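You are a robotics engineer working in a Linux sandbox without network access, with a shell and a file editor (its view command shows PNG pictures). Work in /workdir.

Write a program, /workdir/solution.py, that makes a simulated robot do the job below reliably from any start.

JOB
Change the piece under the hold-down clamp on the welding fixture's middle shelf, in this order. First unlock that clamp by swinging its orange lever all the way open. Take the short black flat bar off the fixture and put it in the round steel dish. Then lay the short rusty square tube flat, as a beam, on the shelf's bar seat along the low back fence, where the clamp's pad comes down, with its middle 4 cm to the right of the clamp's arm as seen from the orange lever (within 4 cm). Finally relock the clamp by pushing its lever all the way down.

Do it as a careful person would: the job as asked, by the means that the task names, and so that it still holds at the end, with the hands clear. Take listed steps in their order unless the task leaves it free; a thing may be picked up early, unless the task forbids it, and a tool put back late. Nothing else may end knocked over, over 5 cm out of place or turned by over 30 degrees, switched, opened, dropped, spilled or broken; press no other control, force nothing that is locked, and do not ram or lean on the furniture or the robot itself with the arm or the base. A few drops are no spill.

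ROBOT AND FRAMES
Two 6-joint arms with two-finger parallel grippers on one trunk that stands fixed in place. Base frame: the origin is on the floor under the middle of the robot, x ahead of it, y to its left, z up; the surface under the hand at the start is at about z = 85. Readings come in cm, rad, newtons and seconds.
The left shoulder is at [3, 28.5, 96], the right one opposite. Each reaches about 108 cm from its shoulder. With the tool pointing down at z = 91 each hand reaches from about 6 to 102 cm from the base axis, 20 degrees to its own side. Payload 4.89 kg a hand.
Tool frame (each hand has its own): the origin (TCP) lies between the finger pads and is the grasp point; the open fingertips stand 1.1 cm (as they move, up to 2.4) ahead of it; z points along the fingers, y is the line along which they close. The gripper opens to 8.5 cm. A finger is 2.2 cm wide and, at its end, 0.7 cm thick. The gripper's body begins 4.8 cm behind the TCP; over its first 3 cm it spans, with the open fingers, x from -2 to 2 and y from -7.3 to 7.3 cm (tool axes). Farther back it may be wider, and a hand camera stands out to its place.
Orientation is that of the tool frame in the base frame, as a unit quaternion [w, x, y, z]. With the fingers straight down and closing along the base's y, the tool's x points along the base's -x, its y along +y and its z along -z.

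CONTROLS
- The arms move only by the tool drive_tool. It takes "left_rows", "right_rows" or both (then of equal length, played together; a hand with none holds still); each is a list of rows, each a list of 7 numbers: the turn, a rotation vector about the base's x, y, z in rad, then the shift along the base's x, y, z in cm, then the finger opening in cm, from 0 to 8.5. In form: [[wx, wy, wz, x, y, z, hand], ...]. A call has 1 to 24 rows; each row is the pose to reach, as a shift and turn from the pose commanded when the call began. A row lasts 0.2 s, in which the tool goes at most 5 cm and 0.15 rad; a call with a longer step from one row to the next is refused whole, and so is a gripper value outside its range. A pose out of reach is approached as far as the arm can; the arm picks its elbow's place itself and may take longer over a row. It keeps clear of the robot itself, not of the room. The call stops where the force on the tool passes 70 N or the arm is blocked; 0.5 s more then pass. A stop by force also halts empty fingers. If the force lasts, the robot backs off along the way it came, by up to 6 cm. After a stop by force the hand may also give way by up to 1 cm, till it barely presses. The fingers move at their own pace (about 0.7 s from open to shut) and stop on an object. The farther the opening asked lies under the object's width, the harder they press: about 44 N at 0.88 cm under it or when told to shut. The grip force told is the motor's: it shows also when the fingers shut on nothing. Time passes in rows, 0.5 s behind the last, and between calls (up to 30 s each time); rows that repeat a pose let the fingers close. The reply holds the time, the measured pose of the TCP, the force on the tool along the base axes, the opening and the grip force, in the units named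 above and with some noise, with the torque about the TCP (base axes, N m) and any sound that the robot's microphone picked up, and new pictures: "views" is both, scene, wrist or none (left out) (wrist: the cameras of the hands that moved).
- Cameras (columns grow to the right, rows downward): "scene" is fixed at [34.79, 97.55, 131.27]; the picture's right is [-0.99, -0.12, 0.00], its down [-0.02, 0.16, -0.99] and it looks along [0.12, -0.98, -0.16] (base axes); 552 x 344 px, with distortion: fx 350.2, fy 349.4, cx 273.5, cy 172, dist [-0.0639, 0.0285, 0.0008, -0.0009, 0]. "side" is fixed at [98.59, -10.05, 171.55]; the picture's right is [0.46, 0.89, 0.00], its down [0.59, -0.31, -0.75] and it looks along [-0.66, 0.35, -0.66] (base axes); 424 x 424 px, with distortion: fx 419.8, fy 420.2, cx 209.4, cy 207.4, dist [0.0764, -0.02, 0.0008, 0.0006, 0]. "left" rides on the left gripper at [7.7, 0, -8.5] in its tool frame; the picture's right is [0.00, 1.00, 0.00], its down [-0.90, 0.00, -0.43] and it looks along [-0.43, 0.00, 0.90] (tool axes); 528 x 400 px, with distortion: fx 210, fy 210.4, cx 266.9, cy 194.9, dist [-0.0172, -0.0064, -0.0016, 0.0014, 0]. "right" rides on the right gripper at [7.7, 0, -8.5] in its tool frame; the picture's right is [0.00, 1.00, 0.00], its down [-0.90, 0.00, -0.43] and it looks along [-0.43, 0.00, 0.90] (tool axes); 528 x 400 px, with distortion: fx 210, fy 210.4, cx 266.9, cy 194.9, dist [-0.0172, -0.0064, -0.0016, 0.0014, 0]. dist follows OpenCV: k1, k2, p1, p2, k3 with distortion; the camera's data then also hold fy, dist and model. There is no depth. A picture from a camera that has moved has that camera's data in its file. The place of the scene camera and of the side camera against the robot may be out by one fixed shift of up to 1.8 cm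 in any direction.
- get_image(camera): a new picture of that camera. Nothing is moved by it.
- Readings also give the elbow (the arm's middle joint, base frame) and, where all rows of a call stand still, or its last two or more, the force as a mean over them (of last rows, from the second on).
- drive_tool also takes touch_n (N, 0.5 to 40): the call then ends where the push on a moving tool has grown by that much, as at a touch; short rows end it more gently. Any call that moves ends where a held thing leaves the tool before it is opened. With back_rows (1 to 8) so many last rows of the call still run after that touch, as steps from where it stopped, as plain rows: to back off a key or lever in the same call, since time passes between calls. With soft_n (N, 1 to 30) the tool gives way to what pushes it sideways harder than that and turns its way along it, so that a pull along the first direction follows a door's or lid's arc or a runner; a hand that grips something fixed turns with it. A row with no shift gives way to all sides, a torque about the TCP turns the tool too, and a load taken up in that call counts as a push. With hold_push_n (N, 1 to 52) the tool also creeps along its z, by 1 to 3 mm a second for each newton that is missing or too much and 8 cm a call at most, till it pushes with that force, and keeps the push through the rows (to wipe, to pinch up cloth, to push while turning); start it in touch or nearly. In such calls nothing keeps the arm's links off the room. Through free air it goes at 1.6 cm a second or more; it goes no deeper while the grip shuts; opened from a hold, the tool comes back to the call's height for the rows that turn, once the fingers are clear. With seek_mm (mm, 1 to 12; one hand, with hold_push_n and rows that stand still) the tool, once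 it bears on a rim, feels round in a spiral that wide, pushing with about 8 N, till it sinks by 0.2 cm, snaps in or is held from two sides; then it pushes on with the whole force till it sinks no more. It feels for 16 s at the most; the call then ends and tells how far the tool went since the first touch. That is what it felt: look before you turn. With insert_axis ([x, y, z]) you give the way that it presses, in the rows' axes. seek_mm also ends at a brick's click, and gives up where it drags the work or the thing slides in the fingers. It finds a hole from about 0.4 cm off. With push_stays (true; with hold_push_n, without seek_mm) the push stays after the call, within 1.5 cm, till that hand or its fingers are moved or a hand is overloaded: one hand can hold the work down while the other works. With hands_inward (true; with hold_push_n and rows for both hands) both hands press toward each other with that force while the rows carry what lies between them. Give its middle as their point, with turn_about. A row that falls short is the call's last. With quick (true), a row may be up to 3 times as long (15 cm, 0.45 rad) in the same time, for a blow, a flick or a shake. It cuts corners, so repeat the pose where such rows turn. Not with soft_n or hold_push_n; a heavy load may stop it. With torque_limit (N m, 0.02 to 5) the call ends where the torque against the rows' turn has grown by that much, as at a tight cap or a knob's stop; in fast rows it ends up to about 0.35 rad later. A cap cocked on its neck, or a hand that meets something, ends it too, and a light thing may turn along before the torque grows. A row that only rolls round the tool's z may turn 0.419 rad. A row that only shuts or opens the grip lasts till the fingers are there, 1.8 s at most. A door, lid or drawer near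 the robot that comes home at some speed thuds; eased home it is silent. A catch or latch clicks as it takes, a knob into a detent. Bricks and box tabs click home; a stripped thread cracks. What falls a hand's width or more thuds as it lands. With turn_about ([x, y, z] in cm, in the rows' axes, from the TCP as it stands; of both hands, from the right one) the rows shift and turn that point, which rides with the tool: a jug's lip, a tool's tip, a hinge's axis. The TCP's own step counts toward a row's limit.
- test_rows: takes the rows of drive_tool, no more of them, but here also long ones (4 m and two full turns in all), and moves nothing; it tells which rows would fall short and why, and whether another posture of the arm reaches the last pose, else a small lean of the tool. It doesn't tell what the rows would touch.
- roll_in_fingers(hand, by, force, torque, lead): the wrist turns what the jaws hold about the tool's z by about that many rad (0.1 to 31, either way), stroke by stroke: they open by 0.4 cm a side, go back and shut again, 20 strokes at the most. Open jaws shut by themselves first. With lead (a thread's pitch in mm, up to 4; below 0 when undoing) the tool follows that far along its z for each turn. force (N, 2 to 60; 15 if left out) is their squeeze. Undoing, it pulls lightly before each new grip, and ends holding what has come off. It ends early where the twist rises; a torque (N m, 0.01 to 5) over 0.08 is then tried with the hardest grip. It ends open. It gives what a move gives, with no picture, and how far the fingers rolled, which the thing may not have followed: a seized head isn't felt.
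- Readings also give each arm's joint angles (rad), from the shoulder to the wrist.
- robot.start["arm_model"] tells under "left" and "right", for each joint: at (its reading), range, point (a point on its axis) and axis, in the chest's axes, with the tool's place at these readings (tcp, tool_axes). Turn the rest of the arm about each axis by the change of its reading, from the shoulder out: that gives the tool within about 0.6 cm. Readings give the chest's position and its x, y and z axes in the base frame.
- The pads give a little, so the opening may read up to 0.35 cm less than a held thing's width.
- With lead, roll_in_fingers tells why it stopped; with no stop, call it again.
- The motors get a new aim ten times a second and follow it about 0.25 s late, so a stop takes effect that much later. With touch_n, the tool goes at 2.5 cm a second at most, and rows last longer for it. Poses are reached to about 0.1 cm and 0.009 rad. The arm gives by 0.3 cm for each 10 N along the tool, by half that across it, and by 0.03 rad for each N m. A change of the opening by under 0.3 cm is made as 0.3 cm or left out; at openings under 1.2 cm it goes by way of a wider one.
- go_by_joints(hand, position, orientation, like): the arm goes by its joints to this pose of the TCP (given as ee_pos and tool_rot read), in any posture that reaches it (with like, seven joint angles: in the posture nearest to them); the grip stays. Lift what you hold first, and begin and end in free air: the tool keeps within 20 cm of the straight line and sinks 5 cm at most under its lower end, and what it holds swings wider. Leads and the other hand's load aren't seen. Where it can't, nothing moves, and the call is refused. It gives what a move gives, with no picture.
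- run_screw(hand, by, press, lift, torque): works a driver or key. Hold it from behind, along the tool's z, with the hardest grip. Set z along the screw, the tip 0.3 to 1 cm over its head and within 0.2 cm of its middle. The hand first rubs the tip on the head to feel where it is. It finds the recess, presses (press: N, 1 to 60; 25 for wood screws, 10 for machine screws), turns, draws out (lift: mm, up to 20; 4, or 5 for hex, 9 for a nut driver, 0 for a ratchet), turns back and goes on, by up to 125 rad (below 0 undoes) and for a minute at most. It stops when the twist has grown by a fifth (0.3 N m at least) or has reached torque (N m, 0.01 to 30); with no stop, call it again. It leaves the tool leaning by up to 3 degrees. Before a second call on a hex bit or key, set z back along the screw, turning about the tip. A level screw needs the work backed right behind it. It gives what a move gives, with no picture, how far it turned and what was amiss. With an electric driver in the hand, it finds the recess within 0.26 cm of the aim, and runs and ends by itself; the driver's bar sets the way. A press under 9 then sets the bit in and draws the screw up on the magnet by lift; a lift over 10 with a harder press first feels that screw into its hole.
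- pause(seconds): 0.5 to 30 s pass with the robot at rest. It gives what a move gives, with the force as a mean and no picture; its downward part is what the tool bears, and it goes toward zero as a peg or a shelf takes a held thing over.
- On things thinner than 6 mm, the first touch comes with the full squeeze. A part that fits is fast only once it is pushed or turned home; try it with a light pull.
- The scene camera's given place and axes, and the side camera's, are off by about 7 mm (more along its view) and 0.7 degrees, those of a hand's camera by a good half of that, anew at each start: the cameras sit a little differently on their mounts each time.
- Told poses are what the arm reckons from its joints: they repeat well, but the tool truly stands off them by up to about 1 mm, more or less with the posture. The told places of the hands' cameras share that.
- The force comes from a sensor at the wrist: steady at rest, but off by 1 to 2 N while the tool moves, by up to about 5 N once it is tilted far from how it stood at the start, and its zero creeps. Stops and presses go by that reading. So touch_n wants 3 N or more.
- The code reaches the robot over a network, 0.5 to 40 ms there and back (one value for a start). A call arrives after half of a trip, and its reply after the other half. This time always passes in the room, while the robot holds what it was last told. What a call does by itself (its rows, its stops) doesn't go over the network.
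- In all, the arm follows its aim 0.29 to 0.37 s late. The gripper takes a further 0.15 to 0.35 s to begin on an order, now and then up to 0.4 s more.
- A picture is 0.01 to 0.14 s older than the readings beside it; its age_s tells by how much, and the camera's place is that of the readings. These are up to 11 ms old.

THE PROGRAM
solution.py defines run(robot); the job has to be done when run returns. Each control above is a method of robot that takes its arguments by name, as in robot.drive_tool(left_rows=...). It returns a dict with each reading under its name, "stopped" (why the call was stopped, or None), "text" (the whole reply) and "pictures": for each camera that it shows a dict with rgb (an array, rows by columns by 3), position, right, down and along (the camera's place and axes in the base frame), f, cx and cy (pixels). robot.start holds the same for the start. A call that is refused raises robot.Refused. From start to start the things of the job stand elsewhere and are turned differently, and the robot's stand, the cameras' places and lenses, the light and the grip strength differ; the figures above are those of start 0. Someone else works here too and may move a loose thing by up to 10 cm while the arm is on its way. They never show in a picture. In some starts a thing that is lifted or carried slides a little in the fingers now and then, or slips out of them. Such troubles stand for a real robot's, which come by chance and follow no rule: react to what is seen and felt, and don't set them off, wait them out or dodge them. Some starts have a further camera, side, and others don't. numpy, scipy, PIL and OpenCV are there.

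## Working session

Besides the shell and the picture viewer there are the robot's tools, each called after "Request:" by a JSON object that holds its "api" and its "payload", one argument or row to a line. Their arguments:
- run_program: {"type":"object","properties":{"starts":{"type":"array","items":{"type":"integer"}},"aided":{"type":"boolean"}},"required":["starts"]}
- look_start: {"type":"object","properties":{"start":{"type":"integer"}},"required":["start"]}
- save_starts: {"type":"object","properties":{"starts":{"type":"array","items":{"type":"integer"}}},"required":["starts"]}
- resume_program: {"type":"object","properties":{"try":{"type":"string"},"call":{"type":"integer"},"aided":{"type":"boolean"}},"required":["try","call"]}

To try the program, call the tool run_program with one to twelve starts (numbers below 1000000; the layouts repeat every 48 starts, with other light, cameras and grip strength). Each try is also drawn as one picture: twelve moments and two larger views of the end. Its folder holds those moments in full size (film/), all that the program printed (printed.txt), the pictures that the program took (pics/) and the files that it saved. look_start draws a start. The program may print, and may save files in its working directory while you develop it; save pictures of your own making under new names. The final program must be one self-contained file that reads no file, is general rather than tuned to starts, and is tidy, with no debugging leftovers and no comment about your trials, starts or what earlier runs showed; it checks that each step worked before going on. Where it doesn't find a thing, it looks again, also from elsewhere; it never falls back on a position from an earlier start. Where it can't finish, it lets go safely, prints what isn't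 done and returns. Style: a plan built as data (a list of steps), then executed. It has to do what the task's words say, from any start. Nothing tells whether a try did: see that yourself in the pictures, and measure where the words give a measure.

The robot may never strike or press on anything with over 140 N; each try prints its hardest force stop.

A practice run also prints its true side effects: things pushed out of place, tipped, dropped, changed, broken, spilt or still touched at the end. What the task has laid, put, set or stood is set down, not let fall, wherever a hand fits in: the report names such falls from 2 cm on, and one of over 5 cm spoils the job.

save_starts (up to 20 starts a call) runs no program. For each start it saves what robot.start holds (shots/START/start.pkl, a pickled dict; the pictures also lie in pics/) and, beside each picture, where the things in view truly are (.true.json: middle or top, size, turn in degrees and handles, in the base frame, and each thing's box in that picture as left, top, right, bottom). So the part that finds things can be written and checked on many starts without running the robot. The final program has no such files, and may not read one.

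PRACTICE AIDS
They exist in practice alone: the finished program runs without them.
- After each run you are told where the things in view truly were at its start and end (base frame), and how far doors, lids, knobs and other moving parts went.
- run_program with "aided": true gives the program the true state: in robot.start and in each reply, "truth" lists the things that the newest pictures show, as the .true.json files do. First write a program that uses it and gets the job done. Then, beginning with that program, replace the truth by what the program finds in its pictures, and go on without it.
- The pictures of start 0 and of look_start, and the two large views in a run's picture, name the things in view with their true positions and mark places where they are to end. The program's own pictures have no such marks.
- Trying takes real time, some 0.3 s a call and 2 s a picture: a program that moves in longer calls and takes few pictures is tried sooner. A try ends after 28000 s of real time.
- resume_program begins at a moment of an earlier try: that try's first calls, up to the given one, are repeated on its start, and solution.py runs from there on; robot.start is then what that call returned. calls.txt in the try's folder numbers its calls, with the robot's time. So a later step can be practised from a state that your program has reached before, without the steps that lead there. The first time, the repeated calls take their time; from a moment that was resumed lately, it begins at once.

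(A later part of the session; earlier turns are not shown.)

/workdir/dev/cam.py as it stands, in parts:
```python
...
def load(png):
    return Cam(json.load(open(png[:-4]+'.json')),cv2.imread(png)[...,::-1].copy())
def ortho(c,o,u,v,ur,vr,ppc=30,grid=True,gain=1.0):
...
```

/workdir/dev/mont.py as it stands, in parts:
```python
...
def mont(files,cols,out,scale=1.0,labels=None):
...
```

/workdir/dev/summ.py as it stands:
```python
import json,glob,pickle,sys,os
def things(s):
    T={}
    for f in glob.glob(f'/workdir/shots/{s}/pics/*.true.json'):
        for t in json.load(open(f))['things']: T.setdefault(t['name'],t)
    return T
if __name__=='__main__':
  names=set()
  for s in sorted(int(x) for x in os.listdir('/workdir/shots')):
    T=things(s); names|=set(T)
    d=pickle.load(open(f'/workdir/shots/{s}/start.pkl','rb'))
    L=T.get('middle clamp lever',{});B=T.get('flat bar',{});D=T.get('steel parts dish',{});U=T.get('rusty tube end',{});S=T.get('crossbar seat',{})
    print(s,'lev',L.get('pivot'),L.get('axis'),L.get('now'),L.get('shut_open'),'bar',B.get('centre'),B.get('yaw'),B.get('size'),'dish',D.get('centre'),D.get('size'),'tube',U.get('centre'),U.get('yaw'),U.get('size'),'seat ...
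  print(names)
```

View /workdir/dev/m1.png

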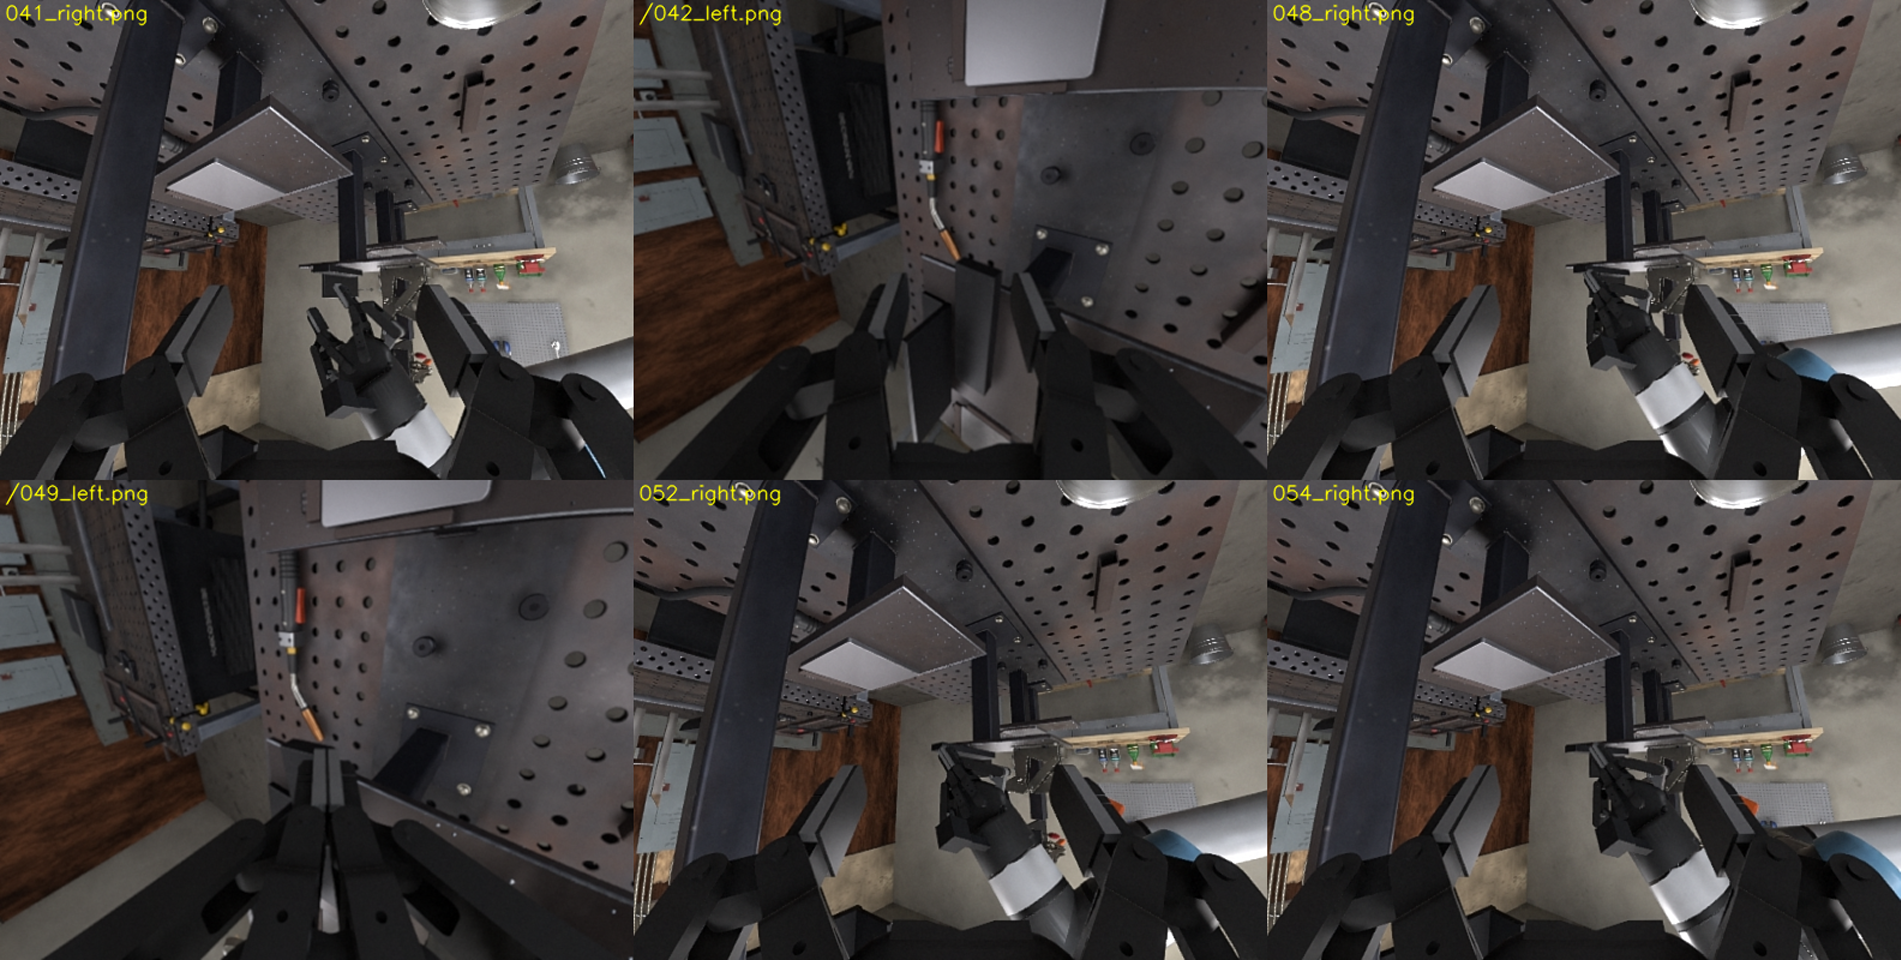

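```bash
cd /workdir; python3 - <<'E'
import sys; sys.path.insert(0,'dev')
from cam import *; from mont import mont
import cv2
P=np.array([54.9,18.8,119.1]); d='runs/004_start0/pics/'
a=ortho(load(d+'003_left.png'),[P[0],P[1],104.5],[0,1,0],[1,0,0],(-45,45),(-10,24),gain=1.8,ppc=20,grid=True)
b=ortho(load(d+'020_left.png'),[P[0],P[1],86],[0,1,0],[1,0,0],(-45,45),(-10,24),gain=1.8,ppc=20,grid=True)
mont([a,b],1,'dev/m1.png')
import pickle
def sc(s,c): return load(f'shots/{s}/pics/000_{c}.png')
from summ import things
ims=[]
for s,c in [(17,'scene'),(23,'scene'),(35,'scene'),(15,'scene'),(6,'scene'),(12,'scene')]:
    cam=sc(s,c); ims.append((255*(cam.rgb[...,::-1]/255.)**0.7).astype(np.uint8))
mont(ims,3,'dev/m2.png',1.15)
E
```

```text
(no output)
```

View /workdir/dev/m1.png

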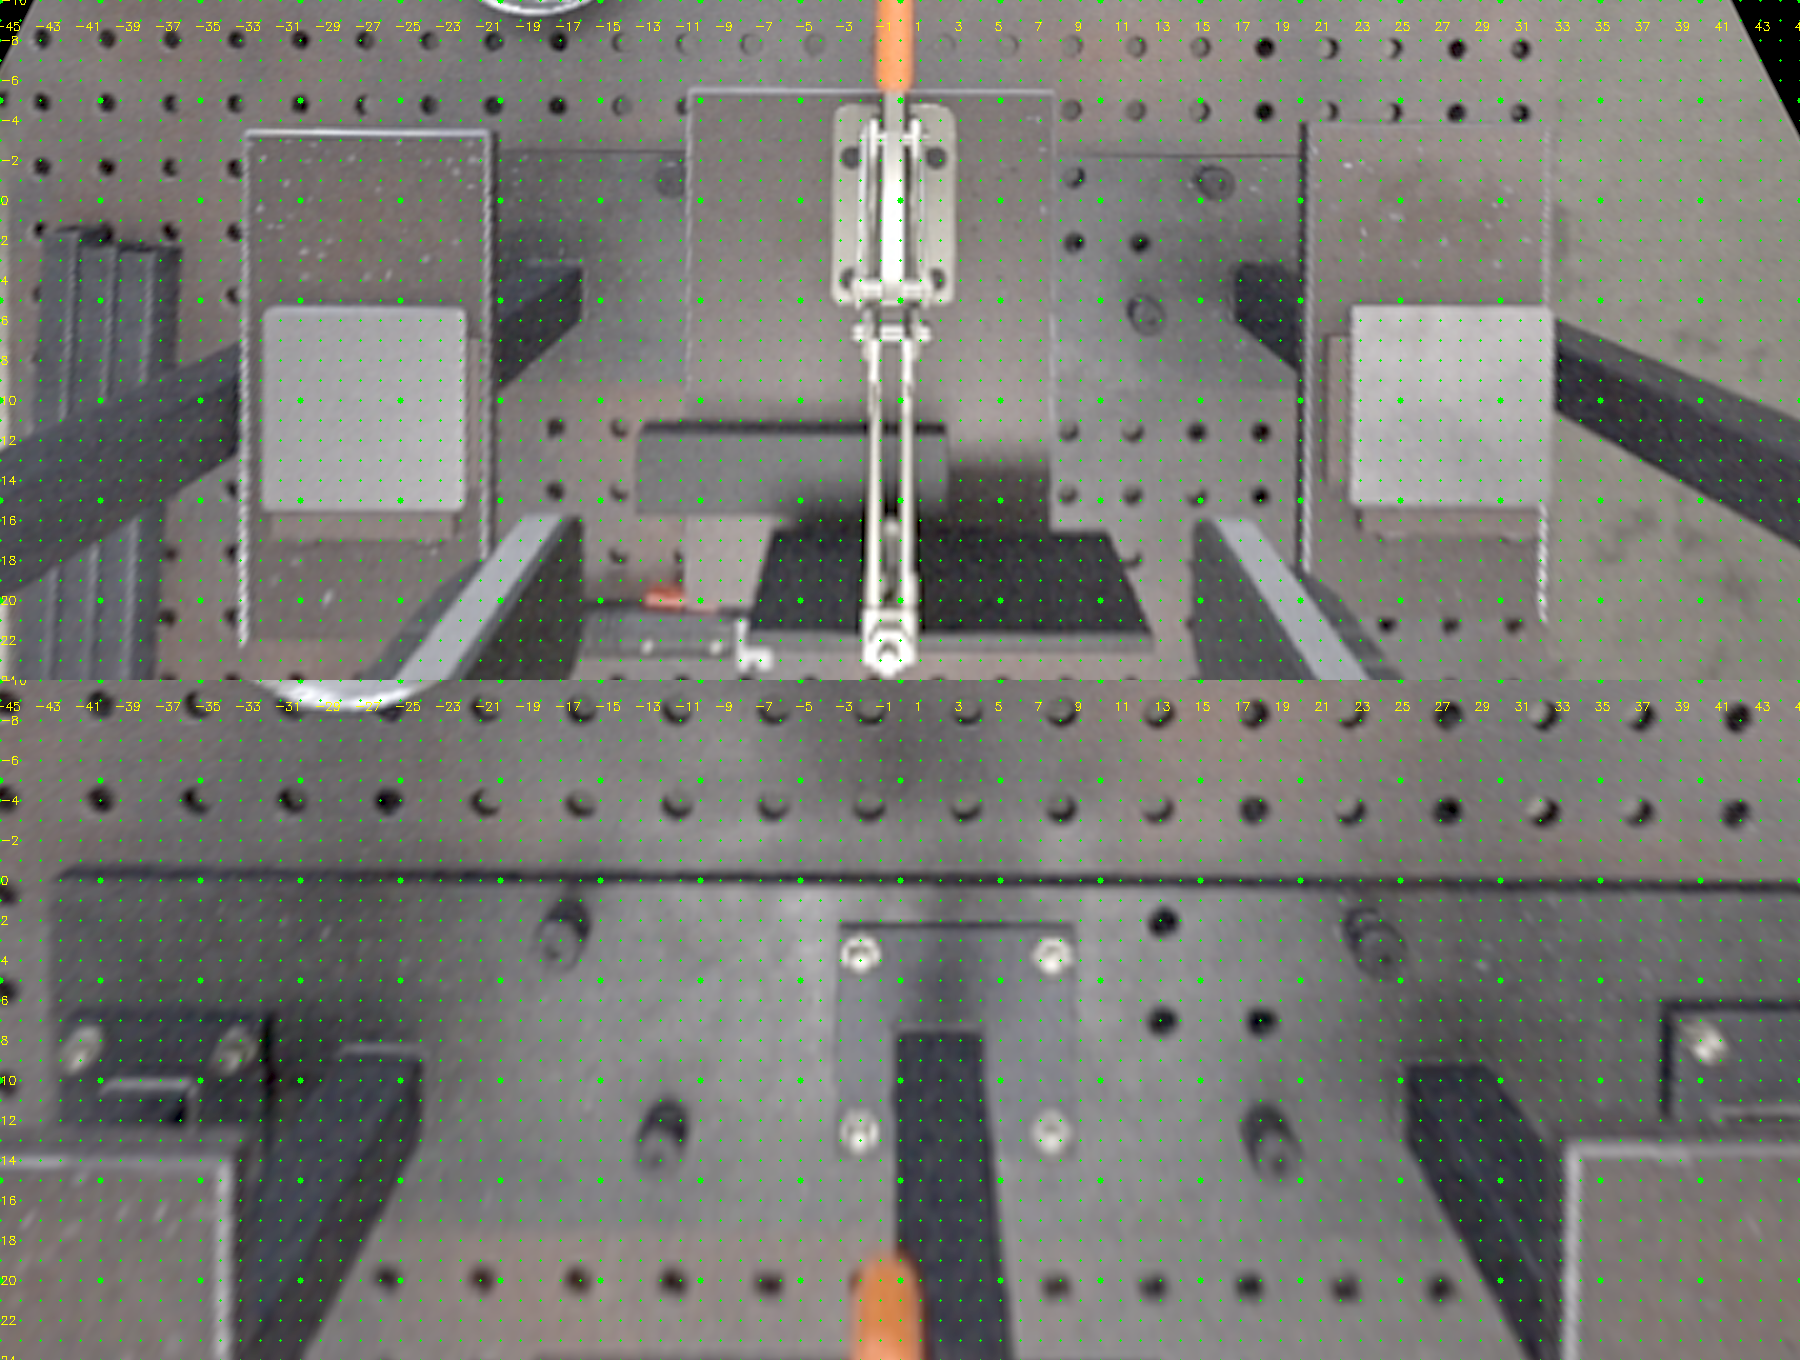

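View /workdir/dev/m2.png

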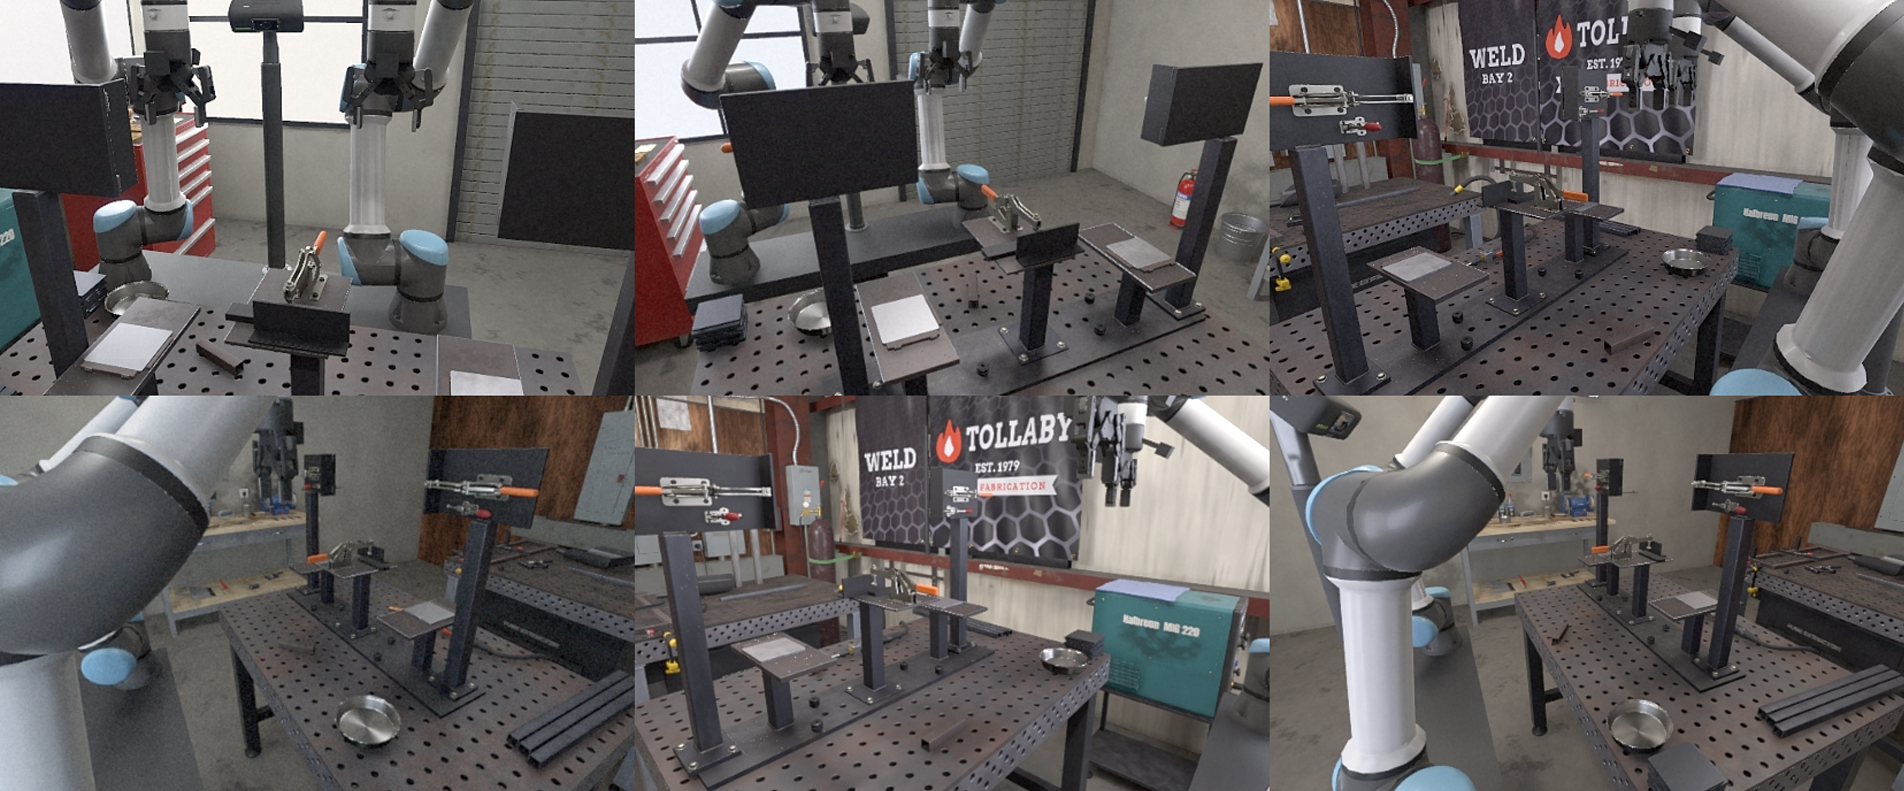

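```bash
mkdir -p /workdir/dev/parts; cd /workdir/dev/parts; cat > a_head.py <<'E'
"""Change the piece under the hold-down clamp on the welding fixture's middle shelf.

The job is the list PLAN at the end of this file.  Lengths are in cm and angles in degrees,
joint angles excepted; a pose is a 4 x 4 matrix in the base frame.  The clamp's frame has its
origin on the lever's pivot, x along the clamp's arm, y to the left and z up.  A piece's frame
has its origin in the piece's middle and x along its length.
"""
import itertools
from collections import namedtuple

import cv2
import numpy as np
from scipy import ndimage
from scipy.optimize import least_squares
from scipy.sparse.csgraph import shortest_path
from scipy.spatial.transform import Rotation

# ------------------------------------------------------------------ the shapes of things

Piece = namedtuple("Piece", "name size")
BAR = Piece("flat bar", np.array([12.0, 3.2, 1.2]))
TUBE = Piece("square tube", np.array([12.0, 2.5, 2.5]))

TABLE_Z = 85.0
HOLE_PITCH, HOLE_RADIUS = 5.0, 0.8
DISH_RIM, DISH_HEIGHT, DISH_FLOOR, DISH_FLOOR_Z = 7.4, 4.2, 6.4, 0.2

# In the clamp's frame.
TABLE_TOP, TABLE_FRONT = -34.1, -30.0
SHELF_TOP, SHELF_FRONT, SHELF_BACK, SHELF_RIGHT, SHELF_LEFT = -6.8, -5.5, 15.0, -8.4, 6.2
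FENCE_FACE, FENCE_RIGHT, FENCE_LEFT, FENCE_TOP = 11.85, -4.8, 7.4, -1.8
HANDLE_MIDDLE, HANDLE_SIZE = np.array([-9.1, 0.0, -2.7]), np.array([6.5, 1.2, 2.0])
LEVER_SHUT, LEVER_OPEN = 0.0, 58.0
TUBE_OFFSET = -4.0

# Boxes as (x from, x to, y from, y to, z from, z to).
FIXTURE_BOXES = [
    (-200, 200, -200, 200, -60, TABLE_TOP),
    (-0.3, 20, -44, 48.5, TABLE_TOP, -31.0),                                # base plate and bolts
    (SHELF_FRONT, SHELF_BACK, SHELF_RIGHT, SHELF_LEFT, -7.8, SHELF_TOP),
    (FENCE_FACE, 12.5, FENCE_RIGHT, FENCE_LEFT, SHELF_TOP, FENCE_TOP),
    (-4.7, 3.3, -1.6, 1.6, SHELF_TOP, 1.0),                                 # the clamp's body
    (7, 12.5, -0.5, 5, TABLE_TOP, -7.8),                                    # the shelf's leg
    (-3.6, 23, -33, -20, -16, -14), (-3.9, 23, 20.5, 33.5, -16, -14),       # side shelves
    (8.5, 14, -29, -23.5, TABLE_TOP, -16), (8.5, 14, 25, 30.5, TABLE_TOP, -16),
    (9.5, 15, -40.5, -35, TABLE_TOP, 12), (9.5, 15, 40, 45.5, TABLE_TOP, 12),   # tall posts
    (3, 15, -50, -24, 10.5, 27.5), (3, 15, 26.5, 52, 10.5, 27.5),           # their clamps
    (-29, -15, -71, -57.5, TABLE_TOP, -27), (0, 45, -68, -53, TABLE_TOP, -28),  # spare stock
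]
SHUT_CLAMP_BOXES = [(-12.4, -4, -0.7, 0.7, -3.8, -1.0), (1, 11.8, -1.2, 1.2, -4.5, 1.5)]
OPEN_CLAMP_BOXES = [(-10, -5.5, -0.7, 0.7, 4.5, 10), (-7.5, 0, -1.5, 1.5, -1, 5.5),
                    (-0.5, 4.5, -1.2, 1.2, -2, 9), (0, 7.5, -1.0, 1.0, 5, 9)]
MAST_BOXES = [(-12, 3, -5, 5, 60, 150), (-12, 10, -10, 10, 138, 162)]       # in the base frame


class Trouble(Exception):
    """Something did not go as meant; the step it happened in may be tried again."""


# ------------------------------------------------------------------ poses

def shift(x=0.0, y=0.0, z=0.0):
    pose = np.eye(4)
    pose[:3, 3] = x, y, z
    return pose


def turn(axis, degrees):
    pose = np.eye(4)
    pose[:3, :3] = Rotation.from_euler(axis, degrees, degrees=True).as_matrix()
    return pose


def apply(pose, points):
    """Points (n x 3) carried by one pose or by a stack of poses."""
    return np.asarray(points, float) @ np.swapaxes(pose[..., :3, :3], -1, -2) + pose[..., None, :3, 3]


def relative(frame, pose):
    return np.linalg.inv(frame) @ pose


def heading(pose):
    return np.degrees(np.arctan2(pose[1, 0], pose[0, 0]))


def gap(first, second):
    """Distance and angle between two poses, or between two stacks of them."""
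    cosine = (np.sum(first[..., :3, :3] * second[..., :3, :3], axis=(-1, -2)) - 1) / 2
    return (np.linalg.norm(first[..., :3, 3] - second[..., :3, 3], axis=-1),
            np.degrees(np.arccos(np.clip(cosine, -1, 1))))


def between(first, second, shares):
    """Poses on the straight way from one pose to another."""
    shares = np.asarray(shares, float)[:, None]
    spin = Rotation.from_matrix(second[:3, :3] @ first[:3, :3].T).as_rotvec()
    poses = np.tile(np.eye(4), (len(shares), 1, 1))
    poses[:, :3, :3] = Rotation.from_rotvec(shares * spin).as_matrix() @ first[:3, :3]
    poses[:, :3, 3] = first[:3, 3] + shares * (second[:3, 3] - first[:3, 3])
    return poses


def corners(low, high):
    return np.array(list(itertools.product(*zip(low, high))), float)


DOWN = turn("y", 180)       # fingers down, the camera looking ahead along x
E
cat > b_arm.py <<'E'


# ------------------------------------------------------------------ the arm

def finger_reach(opening):
    """How far the fingertips stand ahead of the TCP; they swing on links 5.7 cm long."""
    return np.sqrt(5.7 ** 2 - (opening / 2 - 0.55) ** 2) - 3.27


def hand_balls(opening, fingers=True):
    """Balls (x, y, z, radius in the tool frame) that cover the hand and its camera."""
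    half, tip = opening / 2, finger_reach(opening)
    balls = [(0, 0, -10.5, 3.9), (0, 0, -13.5, 3.9), (0, 0, -6.5, 2.3), (8.4, 0, -9.8, 2.5),
             (5.5, 0, -12, 1.5), (-4.2, 0, -10, 1.5)]
    for side in (-1, 1):
        balls += [(0, side * 2.6, -6.5, 2.0), (0, side * (4.2 + 0.3 * half), -6.3, 1.8)]
        if fingers:
            balls += [(0, side * (half + 1.6), tip - 4.8, 1.7), (0, side * (half + 0.4), tip - 2.6, 1.2),
                      (0, side * (half + 0.35), tip - 0.9, 1.2)]
    return np.array(balls, float)


def piece_balls(piece, pose):
    """Balls that cover a piece."""
    length, width, height = piece.size
    radius = 0.65 * height
    spots = [(x, y, 0) for x in np.linspace(-1, 1, 7) * (length - height) / 2
             for y in {(width - height) / 2, (height - width) / 2}]
    return np.column_stack([apply(pose, spots), np.full(len(spots), radius)])


class Linkage:
    """One arm's kinematics, with the elbow up; the right arm is the left one's mirror image."""

    SPARE_REACH, SPARE_TURN = 0.35, 0.1

    def __init__(self, start, side):
        model = start["arm_model"][side]
        points, joints = np.array(model["point"]), [0, 1, 3, 4, 5, 6]
        across = np.array(model["axis"][1])

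        def planar(first, second):
            return np.linalg.norm(np.cross(points[second] - points[first], across))

        self.sign = np.array([1.0, 1.0 if side == "left" else -1.0, 1.0])
        self.base = points[0] + start["chest position"]
        self.upper, self.fore, self.link = planar(1, 3), planar(3, 4), planar(5, 6)
        self.offset = abs((points[5] - points[0]) @ across)
        self.tool = np.linalg.norm(np.array(model["tcp"]) - points[5] - self.link * np.array(model["axis"][5])
                                   * self.sign[1])
        self.limits = np.array(model["range"])[joints] + [self.SPARE_TURN, -self.SPARE_TURN]
        self.limits[4] = np.radians([25, 155])      # clear of the wrist's singular postures

    def joints(self, poses):
        """Joint angles for a stack of tool poses; NaN where the arm does not reach."""
        x, z = poses[:, :3, 0] * self.sign, poses[:, :3, 2] * self.sign
        wrist = (poses[:, :3, 3] - self.base) * self.sign - self.tool * z
        with np.errstate(invalid="ignore"):
            out = np.sqrt(wrist[:, 0] ** 2 + wrist[:, 1] ** 2 - self.offset ** 2)
        swing = np.arctan2(wrist[:, 1], wrist[:, 0]) + np.arctan2(self.offset, out)
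        cos, sin = np.cos(swing), np.sin(swing)
        pitch = np.arctan2(z[:, 0] * cos + z[:, 1] * sin, -z[:, 2])
        link = np.column_stack([cos * np.cos(pitch), sin * np.cos(pitch), np.sin(pitch)])
        out, up = out - self.link * np.cos(pitch), wrist[:, 2] - self.link * np.sin(pitch)
        span = np.hypot(out, up)
        elbow = np.arccos(np.clip((span ** 2 - self.upper ** 2 - self.fore ** 2)
                                  / (2 * self.upper * self.fore), -1, 1))
        shoulder = np.arctan2(out, up) - np.arctan2(self.fore * np.sin(elbow),
                                                    self.upper + self.fore * np.cos(elbow))
        angles = np.column_stack([
            -swing, shoulder, elbow, pitch + shoulder + elbow,
            np.arccos(np.clip(z[:, 0] * sin - z[:, 1] * cos, -1, 1)),
            np.arctan2(np.sum(np.cross(link, x) * z, axis=1), -np.sum(link * x, axis=1))])
        fine = np.all((angles > self.limits[:, 0]) & (angles < self.limits[:, 1]), axis=1)
        angles[~(fine & (span < self.upper + self.fore - self.SPARE_REACH))] = np.nan
        return angles

    def posture(self, angles):
        """For a stack of joint angles: the tool poses, and balls that cover the links."""
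        swing, shoulder, elbow, wrist_1, wrist_2, roll = (angles[:, [k]] for k in range(6))
        up = np.array([0.0, 0.0, 1.0])
        out = np.hstack([np.cos(swing), -np.sin(swing), 0 * swing])
        inward = np.cross(out, up)
        pitch = wrist_1 - shoulder - elbow
        link = np.cos(pitch) * out + np.sin(pitch) * up
        z = np.sin(wrist_2) * (np.sin(pitch) * out - np.cos(pitch) * up) + np.cos(wrist_2) * inward
        x = -np.cos(roll) * link + np.sin(roll) * np.cross(z, link)
        knee = self.upper * (np.sin(shoulder) * out + np.cos(shoulder) * up)
        end = knee + self.fore * (np.sin(shoulder + elbow) * out + np.cos(shoulder + elbow) * up)
        cuff = end + self.offset * inward
        wrist = cuff + self.link * link
        rods = [(0 * out, 13.8 * inward, 6.2, 3), (13.8 * inward, knee + 13.8 * inward, 5.3, 8),
                (knee + 14.7 * inward, knee + 2.7 * inward, 5.7, 3),
                (knee + 0.7 * inward, end + 0.7 * inward, 4.0, 14),
                (end - 1.3 * inward, cuff, 4.2, 6), (cuff - link, wrist + link, 4.2, 5),
                (wrist - 2 * z, wrist + 8 * z, 4.2, 5)]
        centres = np.stack([a + (b - a) * s for a, b, _, n in rods for s in np.linspace(0, 1, n)], axis=1)
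        radii = np.concatenate([np.full(n, radius) for _, _, radius, n in rods])
        poses = np.tile(np.eye(4), (len(angles), 1, 1))
        poses[:, :3, 0], poses[:, :3, 2] = x * self.sign, z * self.sign
        poses[:, :3, 1] = np.cross(poses[:, :3, 2], poses[:, :3, 0])
        poses[:, :3, 3] = self.base + (wrist + self.tool * z) * self.sign
        return poses, self.base + centres * self.sign, radii

    INNER_BALLS = 28        # the balls of the shoulder, the upper arm and the forearm come first


class Arm:
    """Drives one arm and keeps its readings."""

    def __init__(self, robot, side):
        self.robot, self.side = robot, side
        self.linkage = Linkage(robot.start, side)
        self.mount = None           # correction of the camera's pose, once it is calibrated
        self.load = None            # (piece, its pose in the tool frame) while something is held
        self.read(robot.start)
        self.aim, self.opening = self.pose, min(self.width, 8.5)

    def read(self, reply):
        w, x, y, z = reply[self.side + "_tool_rot"]
        self.pose = shift(*reply[self.side + "_ee_pos"])
        self.pose[:3, :3] = Rotation.from_quat([x, y, z, w]).as_matrix()
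        self.force = np.array(reply.get(self.side + "_mean force", reply[self.side + "_ft_force"]), float)
        self.width = reply[self.side + "_grip_width"]

    def play(self, poses, **options):
        """One call through the poses; tells why it was stopped, or None."""
        rows = [[*Rotation.from_matrix(pose[:3, :3] @ self.aim[:3, :3].T).as_rotvec().tolist(),
                 *(pose[:3, 3] - self.aim[:3, 3]).tolist(), float(self.opening)] for pose in poses]
        try:
            reply = self.robot.drive_tool(**{self.side + "_rows": rows}, **options)
        except self.robot.Refused as refusal:
            raise Trouble(f"a move was refused: {refusal}") from refusal
        self.read(reply)
        self.aim = self.pose if reply["stopped"] else poses[-1]
        return reply["stopped"]

    def follow(self, curve, pace, **options):
        """Along curve(shares), easing in and out, at most pace cm a row; stops like play."""
        shares = np.linspace(0, 1, 41)
        poses = curve(shares)
        distance, angle = gap(poses[:-1], poses[1:])
        effort = np.concatenate([[0], np.cumsum(np.maximum(distance, angle / 1.9) / pace + 1e-6)])
        calls = int(effort[-1] // 15) + 1
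        for call in range(calls):
            count = int(np.ceil(1.5 * effort[-1] / calls))
            time = np.arange(1, count + 1) / count
            done = (call + time * time * (3 - 2 * time)) / calls * effort[-1]
            poses = list(curve(np.interp(done, effort, shares)))
            stopped = self.play(poses + poses[-1:], **options)
            if stopped:
                return stopped
        return None

    def sweep(self, curve, pace):
        """Along a curve that should be free, to its end."""
        stopped = self.follow(curve, pace)
        if not stopped and gap(self.pose, self.aim)[0] > 0.3:
            stopped = self.play([self.aim] * 4)
        if not stopped and gap(self.pose, self.aim)[0] > 1.0:
            stopped, self.aim = "it fell short of its aim", self.pose
        if stopped:
            raise Trouble(f"the {self.side} arm was held up: {stopped}")

    def glide(self, target, pace=2.5):
        start = self.aim
        self.sweep(lambda shares: between(start, target, shares), pace)

    def feel(self, target, newtons=5.0, pace=0.5):
        """Straight to the target unless something is touched; tells whether it was."""
        start = self.aim
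        return bool(self.follow(lambda shares: between(start, target, shares), pace, touch_n=newtons))

    def set_fingers(self, opening):
        self.opening = opening
        self.play([self.aim])
        self.play([self.aim] * 3)

    def steady_force(self):
        self.play([self.aim] * 3)
        return self.force

    def look(self):
        picture = self.robot.get_image(camera=self.side)["pictures"][self.side]
        return View(picture, self)


# ------------------------------------------------------------------ keeping clear

def box_distance(points, boxes):
    """From each point to the nearest of the boxes; negative inside one."""
    boxes = np.asarray(boxes, np.float32).reshape(-1, 3, 2)
    points = points.astype(np.float32)[..., None, :]
    outside = np.maximum(boxes[..., 0] - points, points - boxes[..., 1])
    distance = np.linalg.norm(np.maximum(outside, 0), axis=-1) + np.minimum(outside.max(axis=-1), 0)
    return distance.min(axis=-1)


def ball_distance(points, centres, radii):
    """From each point to the nearest of the balls."""
    return (np.linalg.norm(points[..., :, None, :] - centres[..., None, :, :], axis=-1) - radii).min(axis=-1)


class Room:
    """What stands around the arms, and ways between it."""

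    MARGIN = 3.0

    def __init__(self, arms):
        self.arms = arms
        self.clamp = None           # the clamp's frame
        self.lever = LEVER_SHUT     # None while the lever's angle is not known
        self.dish = None            # the pose of the dish's foot
        self.pieces = {}            # the poses of the pieces that lie somewhere, by name

    def boxes(self):
        return (FIXTURE_BOXES + (SHUT_CLAMP_BOXES if self.lever != LEVER_OPEN else [])
                + (OPEN_CLAMP_BOXES if self.lever != LEVER_SHUT else []))

    def loose_balls(self, skip=()):
        balls = [piece_balls(piece, self.pieces[piece.name]) for piece in (BAR, TUBE)
                 if piece.name in self.pieces and piece.name not in skip]
        if self.dish is not None and "dish" not in skip:
            ring = np.linspace(0, 2 * np.pi, 28, endpoint=False)
            for height in (1.4, DISH_HEIGHT - 0.8):
                spots = np.column_stack([np.cos(ring), np.sin(ring), 0 * ring]) * (DISH_RIM - 0.5) + [0, 0, height]
                balls.append(np.column_stack([apply(self.dish, spots), np.full(len(ring), 0.9)]))
        return np.vstack(balls + [np.empty((0, 4))])

    def clearance(self, arm, angles, opening=None, load=None, fingers=True, skip=()):
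        """For each set of joint angles the least free space round the arm; -100 if out of reach."""
        result, valid = np.full(len(angles), -100.0), ~np.isnan(angles).any(axis=1)
        if not valid.any():
            return result
        poses, links, link_radii = arm.linkage.posture(angles[valid])
        carried = hand_balls(max(arm.width, arm.opening) if opening is None else opening, fingers)
        if load is not None:
            carried = np.vstack([carried, piece_balls(*load)])
        hand, inner = apply(poses, carried[:, :3]), Linkage.INNER_BALLS
        own = ball_distance(hand, links[:, :inner], link_radii[:inner]) - carried[:, 3]
        points, radii = np.hstack([links, hand])[:, 3:], np.concatenate([link_radii, carried[:, 3]])[3:]
        balls = [self.loose_balls(skip)]
        for other in self.arms:
            if other is not arm:
                _, centres, sizes = other.linkage.posture(other.linkage.joints(other.pose[None]))
                fist = hand_balls(other.width)
                balls += [np.column_stack([centres[0], sizes + 2]),
                          np.column_stack([apply(other.pose, fist[:, :3]), fist[:, 3] + 2])]
        balls = np.vstack(balls).astype(np.float32)
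        balls = balls[~np.isnan(balls).any(axis=1)]
        free = np.minimum(box_distance(points, MAST_BOXES),
                          ball_distance(points.astype(np.float32), balls[:, :3], balls[:, 3]))
        if self.clamp is not None:
            free = np.minimum(free, box_distance(apply(np.linalg.inv(self.clamp), points), self.boxes()))
        result[valid] = np.minimum((free - radii).min(axis=1), own.min(axis=1))
        return result

    def free_along(self, arm, poses, **hand):
        """The least clearance on straight ways through the tool poses."""
        way = [poses[0][None]] + [between(a, b, np.linspace(0, 1, int(gap(a, b)[0] / 2.5) + 2)[1:])
                                  for a, b in zip(poses, poses[1:])]
        angles = arm.linkage.joints(np.concatenate(way))
        if np.isnan(angles).any() or np.abs(np.diff(angles, axis=0)).max(initial=0) > 1.0:
            return -100.0
        return self.clearance(arm, angles, **hand).min()

    def route(self, arm, target):
        """Joint angles of a free way from where the arm is to the target, or None."""
        ends = [arm.aim, target]
        vias = [shift(x, y, z) @ end for end in ends
                for x, y, z in itertools.product((0, -7, -16), (0, -10, 10), (0, 8, 18, -10)) if x or y or z]
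        for share, x, z in itertools.product((0.25, 0.5, 0.75), (0, -12), (0, 12)):
            vias.append(shift(x, 0, z) @ between(*ends, [share])[0])
        nodes = arm.linkage.joints(np.array(ends + vias))
        nodes[0] = arm.linkage.nearest(arm.aim)
        free = self.clearance(arm, nodes, load=arm.load)
        if free[1] < 0:
            return None
        keep = np.flatnonzero((free > self.MARGIN) | (np.arange(len(nodes)) < 2))
        nodes, needed = nodes[keep], np.minimum(free[keep], self.MARGIN) - 0.3
        weights = np.array([3, 3, 2, 1, 1, 0.6])
        costs = np.linalg.norm((nodes[:, None] - nodes) * weights, axis=-1) + 0.3
        checked = set()
        for _ in range(400):
            _, before = shortest_path(costs, indices=0, return_predecessors=True)
            if before[1] < 0:
                return None
            way = [1]
            while way[-1] != 0:
                way.append(before[way[-1]])
            for a, b in zip(way, way[1:]):
                if (a, b) not in checked:
                    shares = np.linspace(0, 1, int(costs[a, b] * 10) + 3)[:, None]
                    angles = nodes[a] + shares * (nodes[b] - nodes[a])
                    if self.clearance(arm, angles, load=arm.load).min() < min(needed[a], needed[b]):
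                        costs[a, b] = costs[b, a] = 0
                        break
                    checked.add((a, b))
            else:
                return nodes[way[::-1]]
        return None

    def travel(self, arm, target):
        """Moves the hand through free air to the target."""
        arm.aim = arm.pose
        way = self.route(arm, target)
        if way is None:
            raise Trouble(f"no free way for the {arm.side} arm")
        for a, b in zip(way, way[1:]):
            arm.sweep(lambda shares: arm.linkage.posture(a + shares[:, None] * (b - a))[0],
                      3.0 if arm.load else 4.0)
E
python3 - <<'E'
import re
s=open('b_arm.py').read()
s=s.replace('''    def joints(self, poses):
        """Joint angles for a stack of tool poses; NaN where the arm does not reach."""
''','''    def joints(self, poses, strict=True):
        """Joint angles for a stack of tool poses; if strict, NaN where there is no room to spare."""
''').replace('''        angles[~(fine & (span < self.upper + self.fore - self.SPARE_REACH))] = np.nan
''','''        if strict:
            angles[~(fine & (span < self.upper + self.fore - self.SPARE_REACH))] = np.nan
''').replace("arm.linkage.nearest(arm.aim)","arm.linkage.joints(arm.aim[None], strict=False)[0]").replace("other.linkage.joints(other.pose[None])","other.linkage.joints(other.pose[None], strict=False)").replace("        balls = balls[~np.isnan(balls).any(axis=1)]\n","")
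open('b_arm.py','w').write(s)
E
cd /workdir; cat > dev/t_kin.py <<'E'
import pickle,numpy as np
exec(open('/workdir/dev/parts/a_head.py').read()+open('/workdir/dev/parts/b_arm.py').read())
class R: pass
for s in (0,7,13):
    r=R(); r.start=pickle.load(open(f'/workdir/shots/{s}/start.pkl','rb'))
    for side in ('left','right'):
        a=Arm(r,side); k=a.linkage; q=k.joints(a.pose[None])
        print(side,np.round([k.upper,k.fore,k.link,k.offset,k.tool],2),k.base,np.round(q[0],3),r.start[side+'_joint angles'],np.abs(k.posture(q)[0][0]-a.pose).max())
R_=Arm(r,'right').linkage; L_=Arm(r,'left').linkage
print(R_.joints((shift(70.87,-16.18,116.03)@turn('z',40)@turn('y',-55)@DOWN)[None]),'[-0.003  0.159 1.812  2.794  1.019 -0.452]')
print(L_.joints((shift(87.46,1.99,122.1)@turn('y',-35)@turn('z',90)@DOWN)[None]),'[0.36  0.845 0.407 1.829 1.765 1.864]')
arms=[Arm(r,'left'),Arm(r,'right')]; room=Room(arms); room.clamp=shift(84.9,13.8,119.1); room.lever=LEVER_OPEN
print('blocked at',room.clearance(arms[0],L_.joints((shift(91.09,2.42,119.12)@turn('y',-35)@turn('z',90)@DOWN)[None]),opening=5))
room.clamp=shift(54.9,18.8,119.1); arms[1].pose=shift(30,-30,136)@DOWN
print('touch right clamp',room.clearance(arms[0],L_.joints((shift(57.9,6.8,122.1)@turn('x',30)@turn('z',90)@DOWN)[None]),opening=4))
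E
python3 dev/t_kin.py
```

```text
left [42.5  39.19 14.14 13.4  24.56] [ 5.99 41.99 95.99] [ 0.219 -0.36   1.23   0.87   1.571  0.219] [0.22, -0.284, 0.0, 1.199, 0.916, 1.571, 0.22] 2.842170943040401e-14
right [42.5  39.19 14.14 13.41 24.55] [  5.99 -42.01  95.99] [ 0.524 -0.035  0.993  0.961  1.568  0.526] [0.524, 0.058, 0.0, 0.909, 0.97, 1.569, 0.525] 2.842170943040401e-14
left [42.5  39.2  14.13 13.4  24.56] [ 6.   42.01 96.  ] [-0.064 -0.352  1.226  0.873  1.571 -0.064] [-0.065, -0.278, 0.0, 1.194, 0.918, 1.571, -0.065] 7.105427357601002e-15
right [42.5  39.19 14.14 13.4  24.55] [  6.   -41.99  96.  ] [0.688 0.178 0.76  0.94  1.575 0.686] [0.688, 0.293, 0.0, 0.62, 0.915, 1.574, 0.686] 1.4210854715202004e-14
left [42.51 39.2  14.15 13.41 24.55] [ 6.   42.01 96.  ] [ 0.296 -0.189  0.937  0.749  1.571  0.296] [0.297, -0.112, 0.0, 0.89, 0.78, 1.571, 0.297] 7.105427357601002e-15
right [42.5  39.2  14.14 13.4  24.55] [  6.   -41.99  96.  ] [ 0.528 -0.033  0.989  0.959  1.57   0.53 ] [0.529, 0.059, 0.0, 0.906, 0.969, 1.569, 0.529] 9.769962616701378e-15
[[-0.01046327  0.12173162  1.93937741  2.88695792  1.00856235 -0.45690973]] [-0.003  0.159 1.812  2.794  1.019 -0.452]
[[0.36404317 0.67400717 0.7623477  2.01576055 1.77646823 1.87333329]] [0.36  0.845 0.407 1.829 1.765 1.864]
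blocked at [2.11680584]
touch right clamp [-4.97531242]
```

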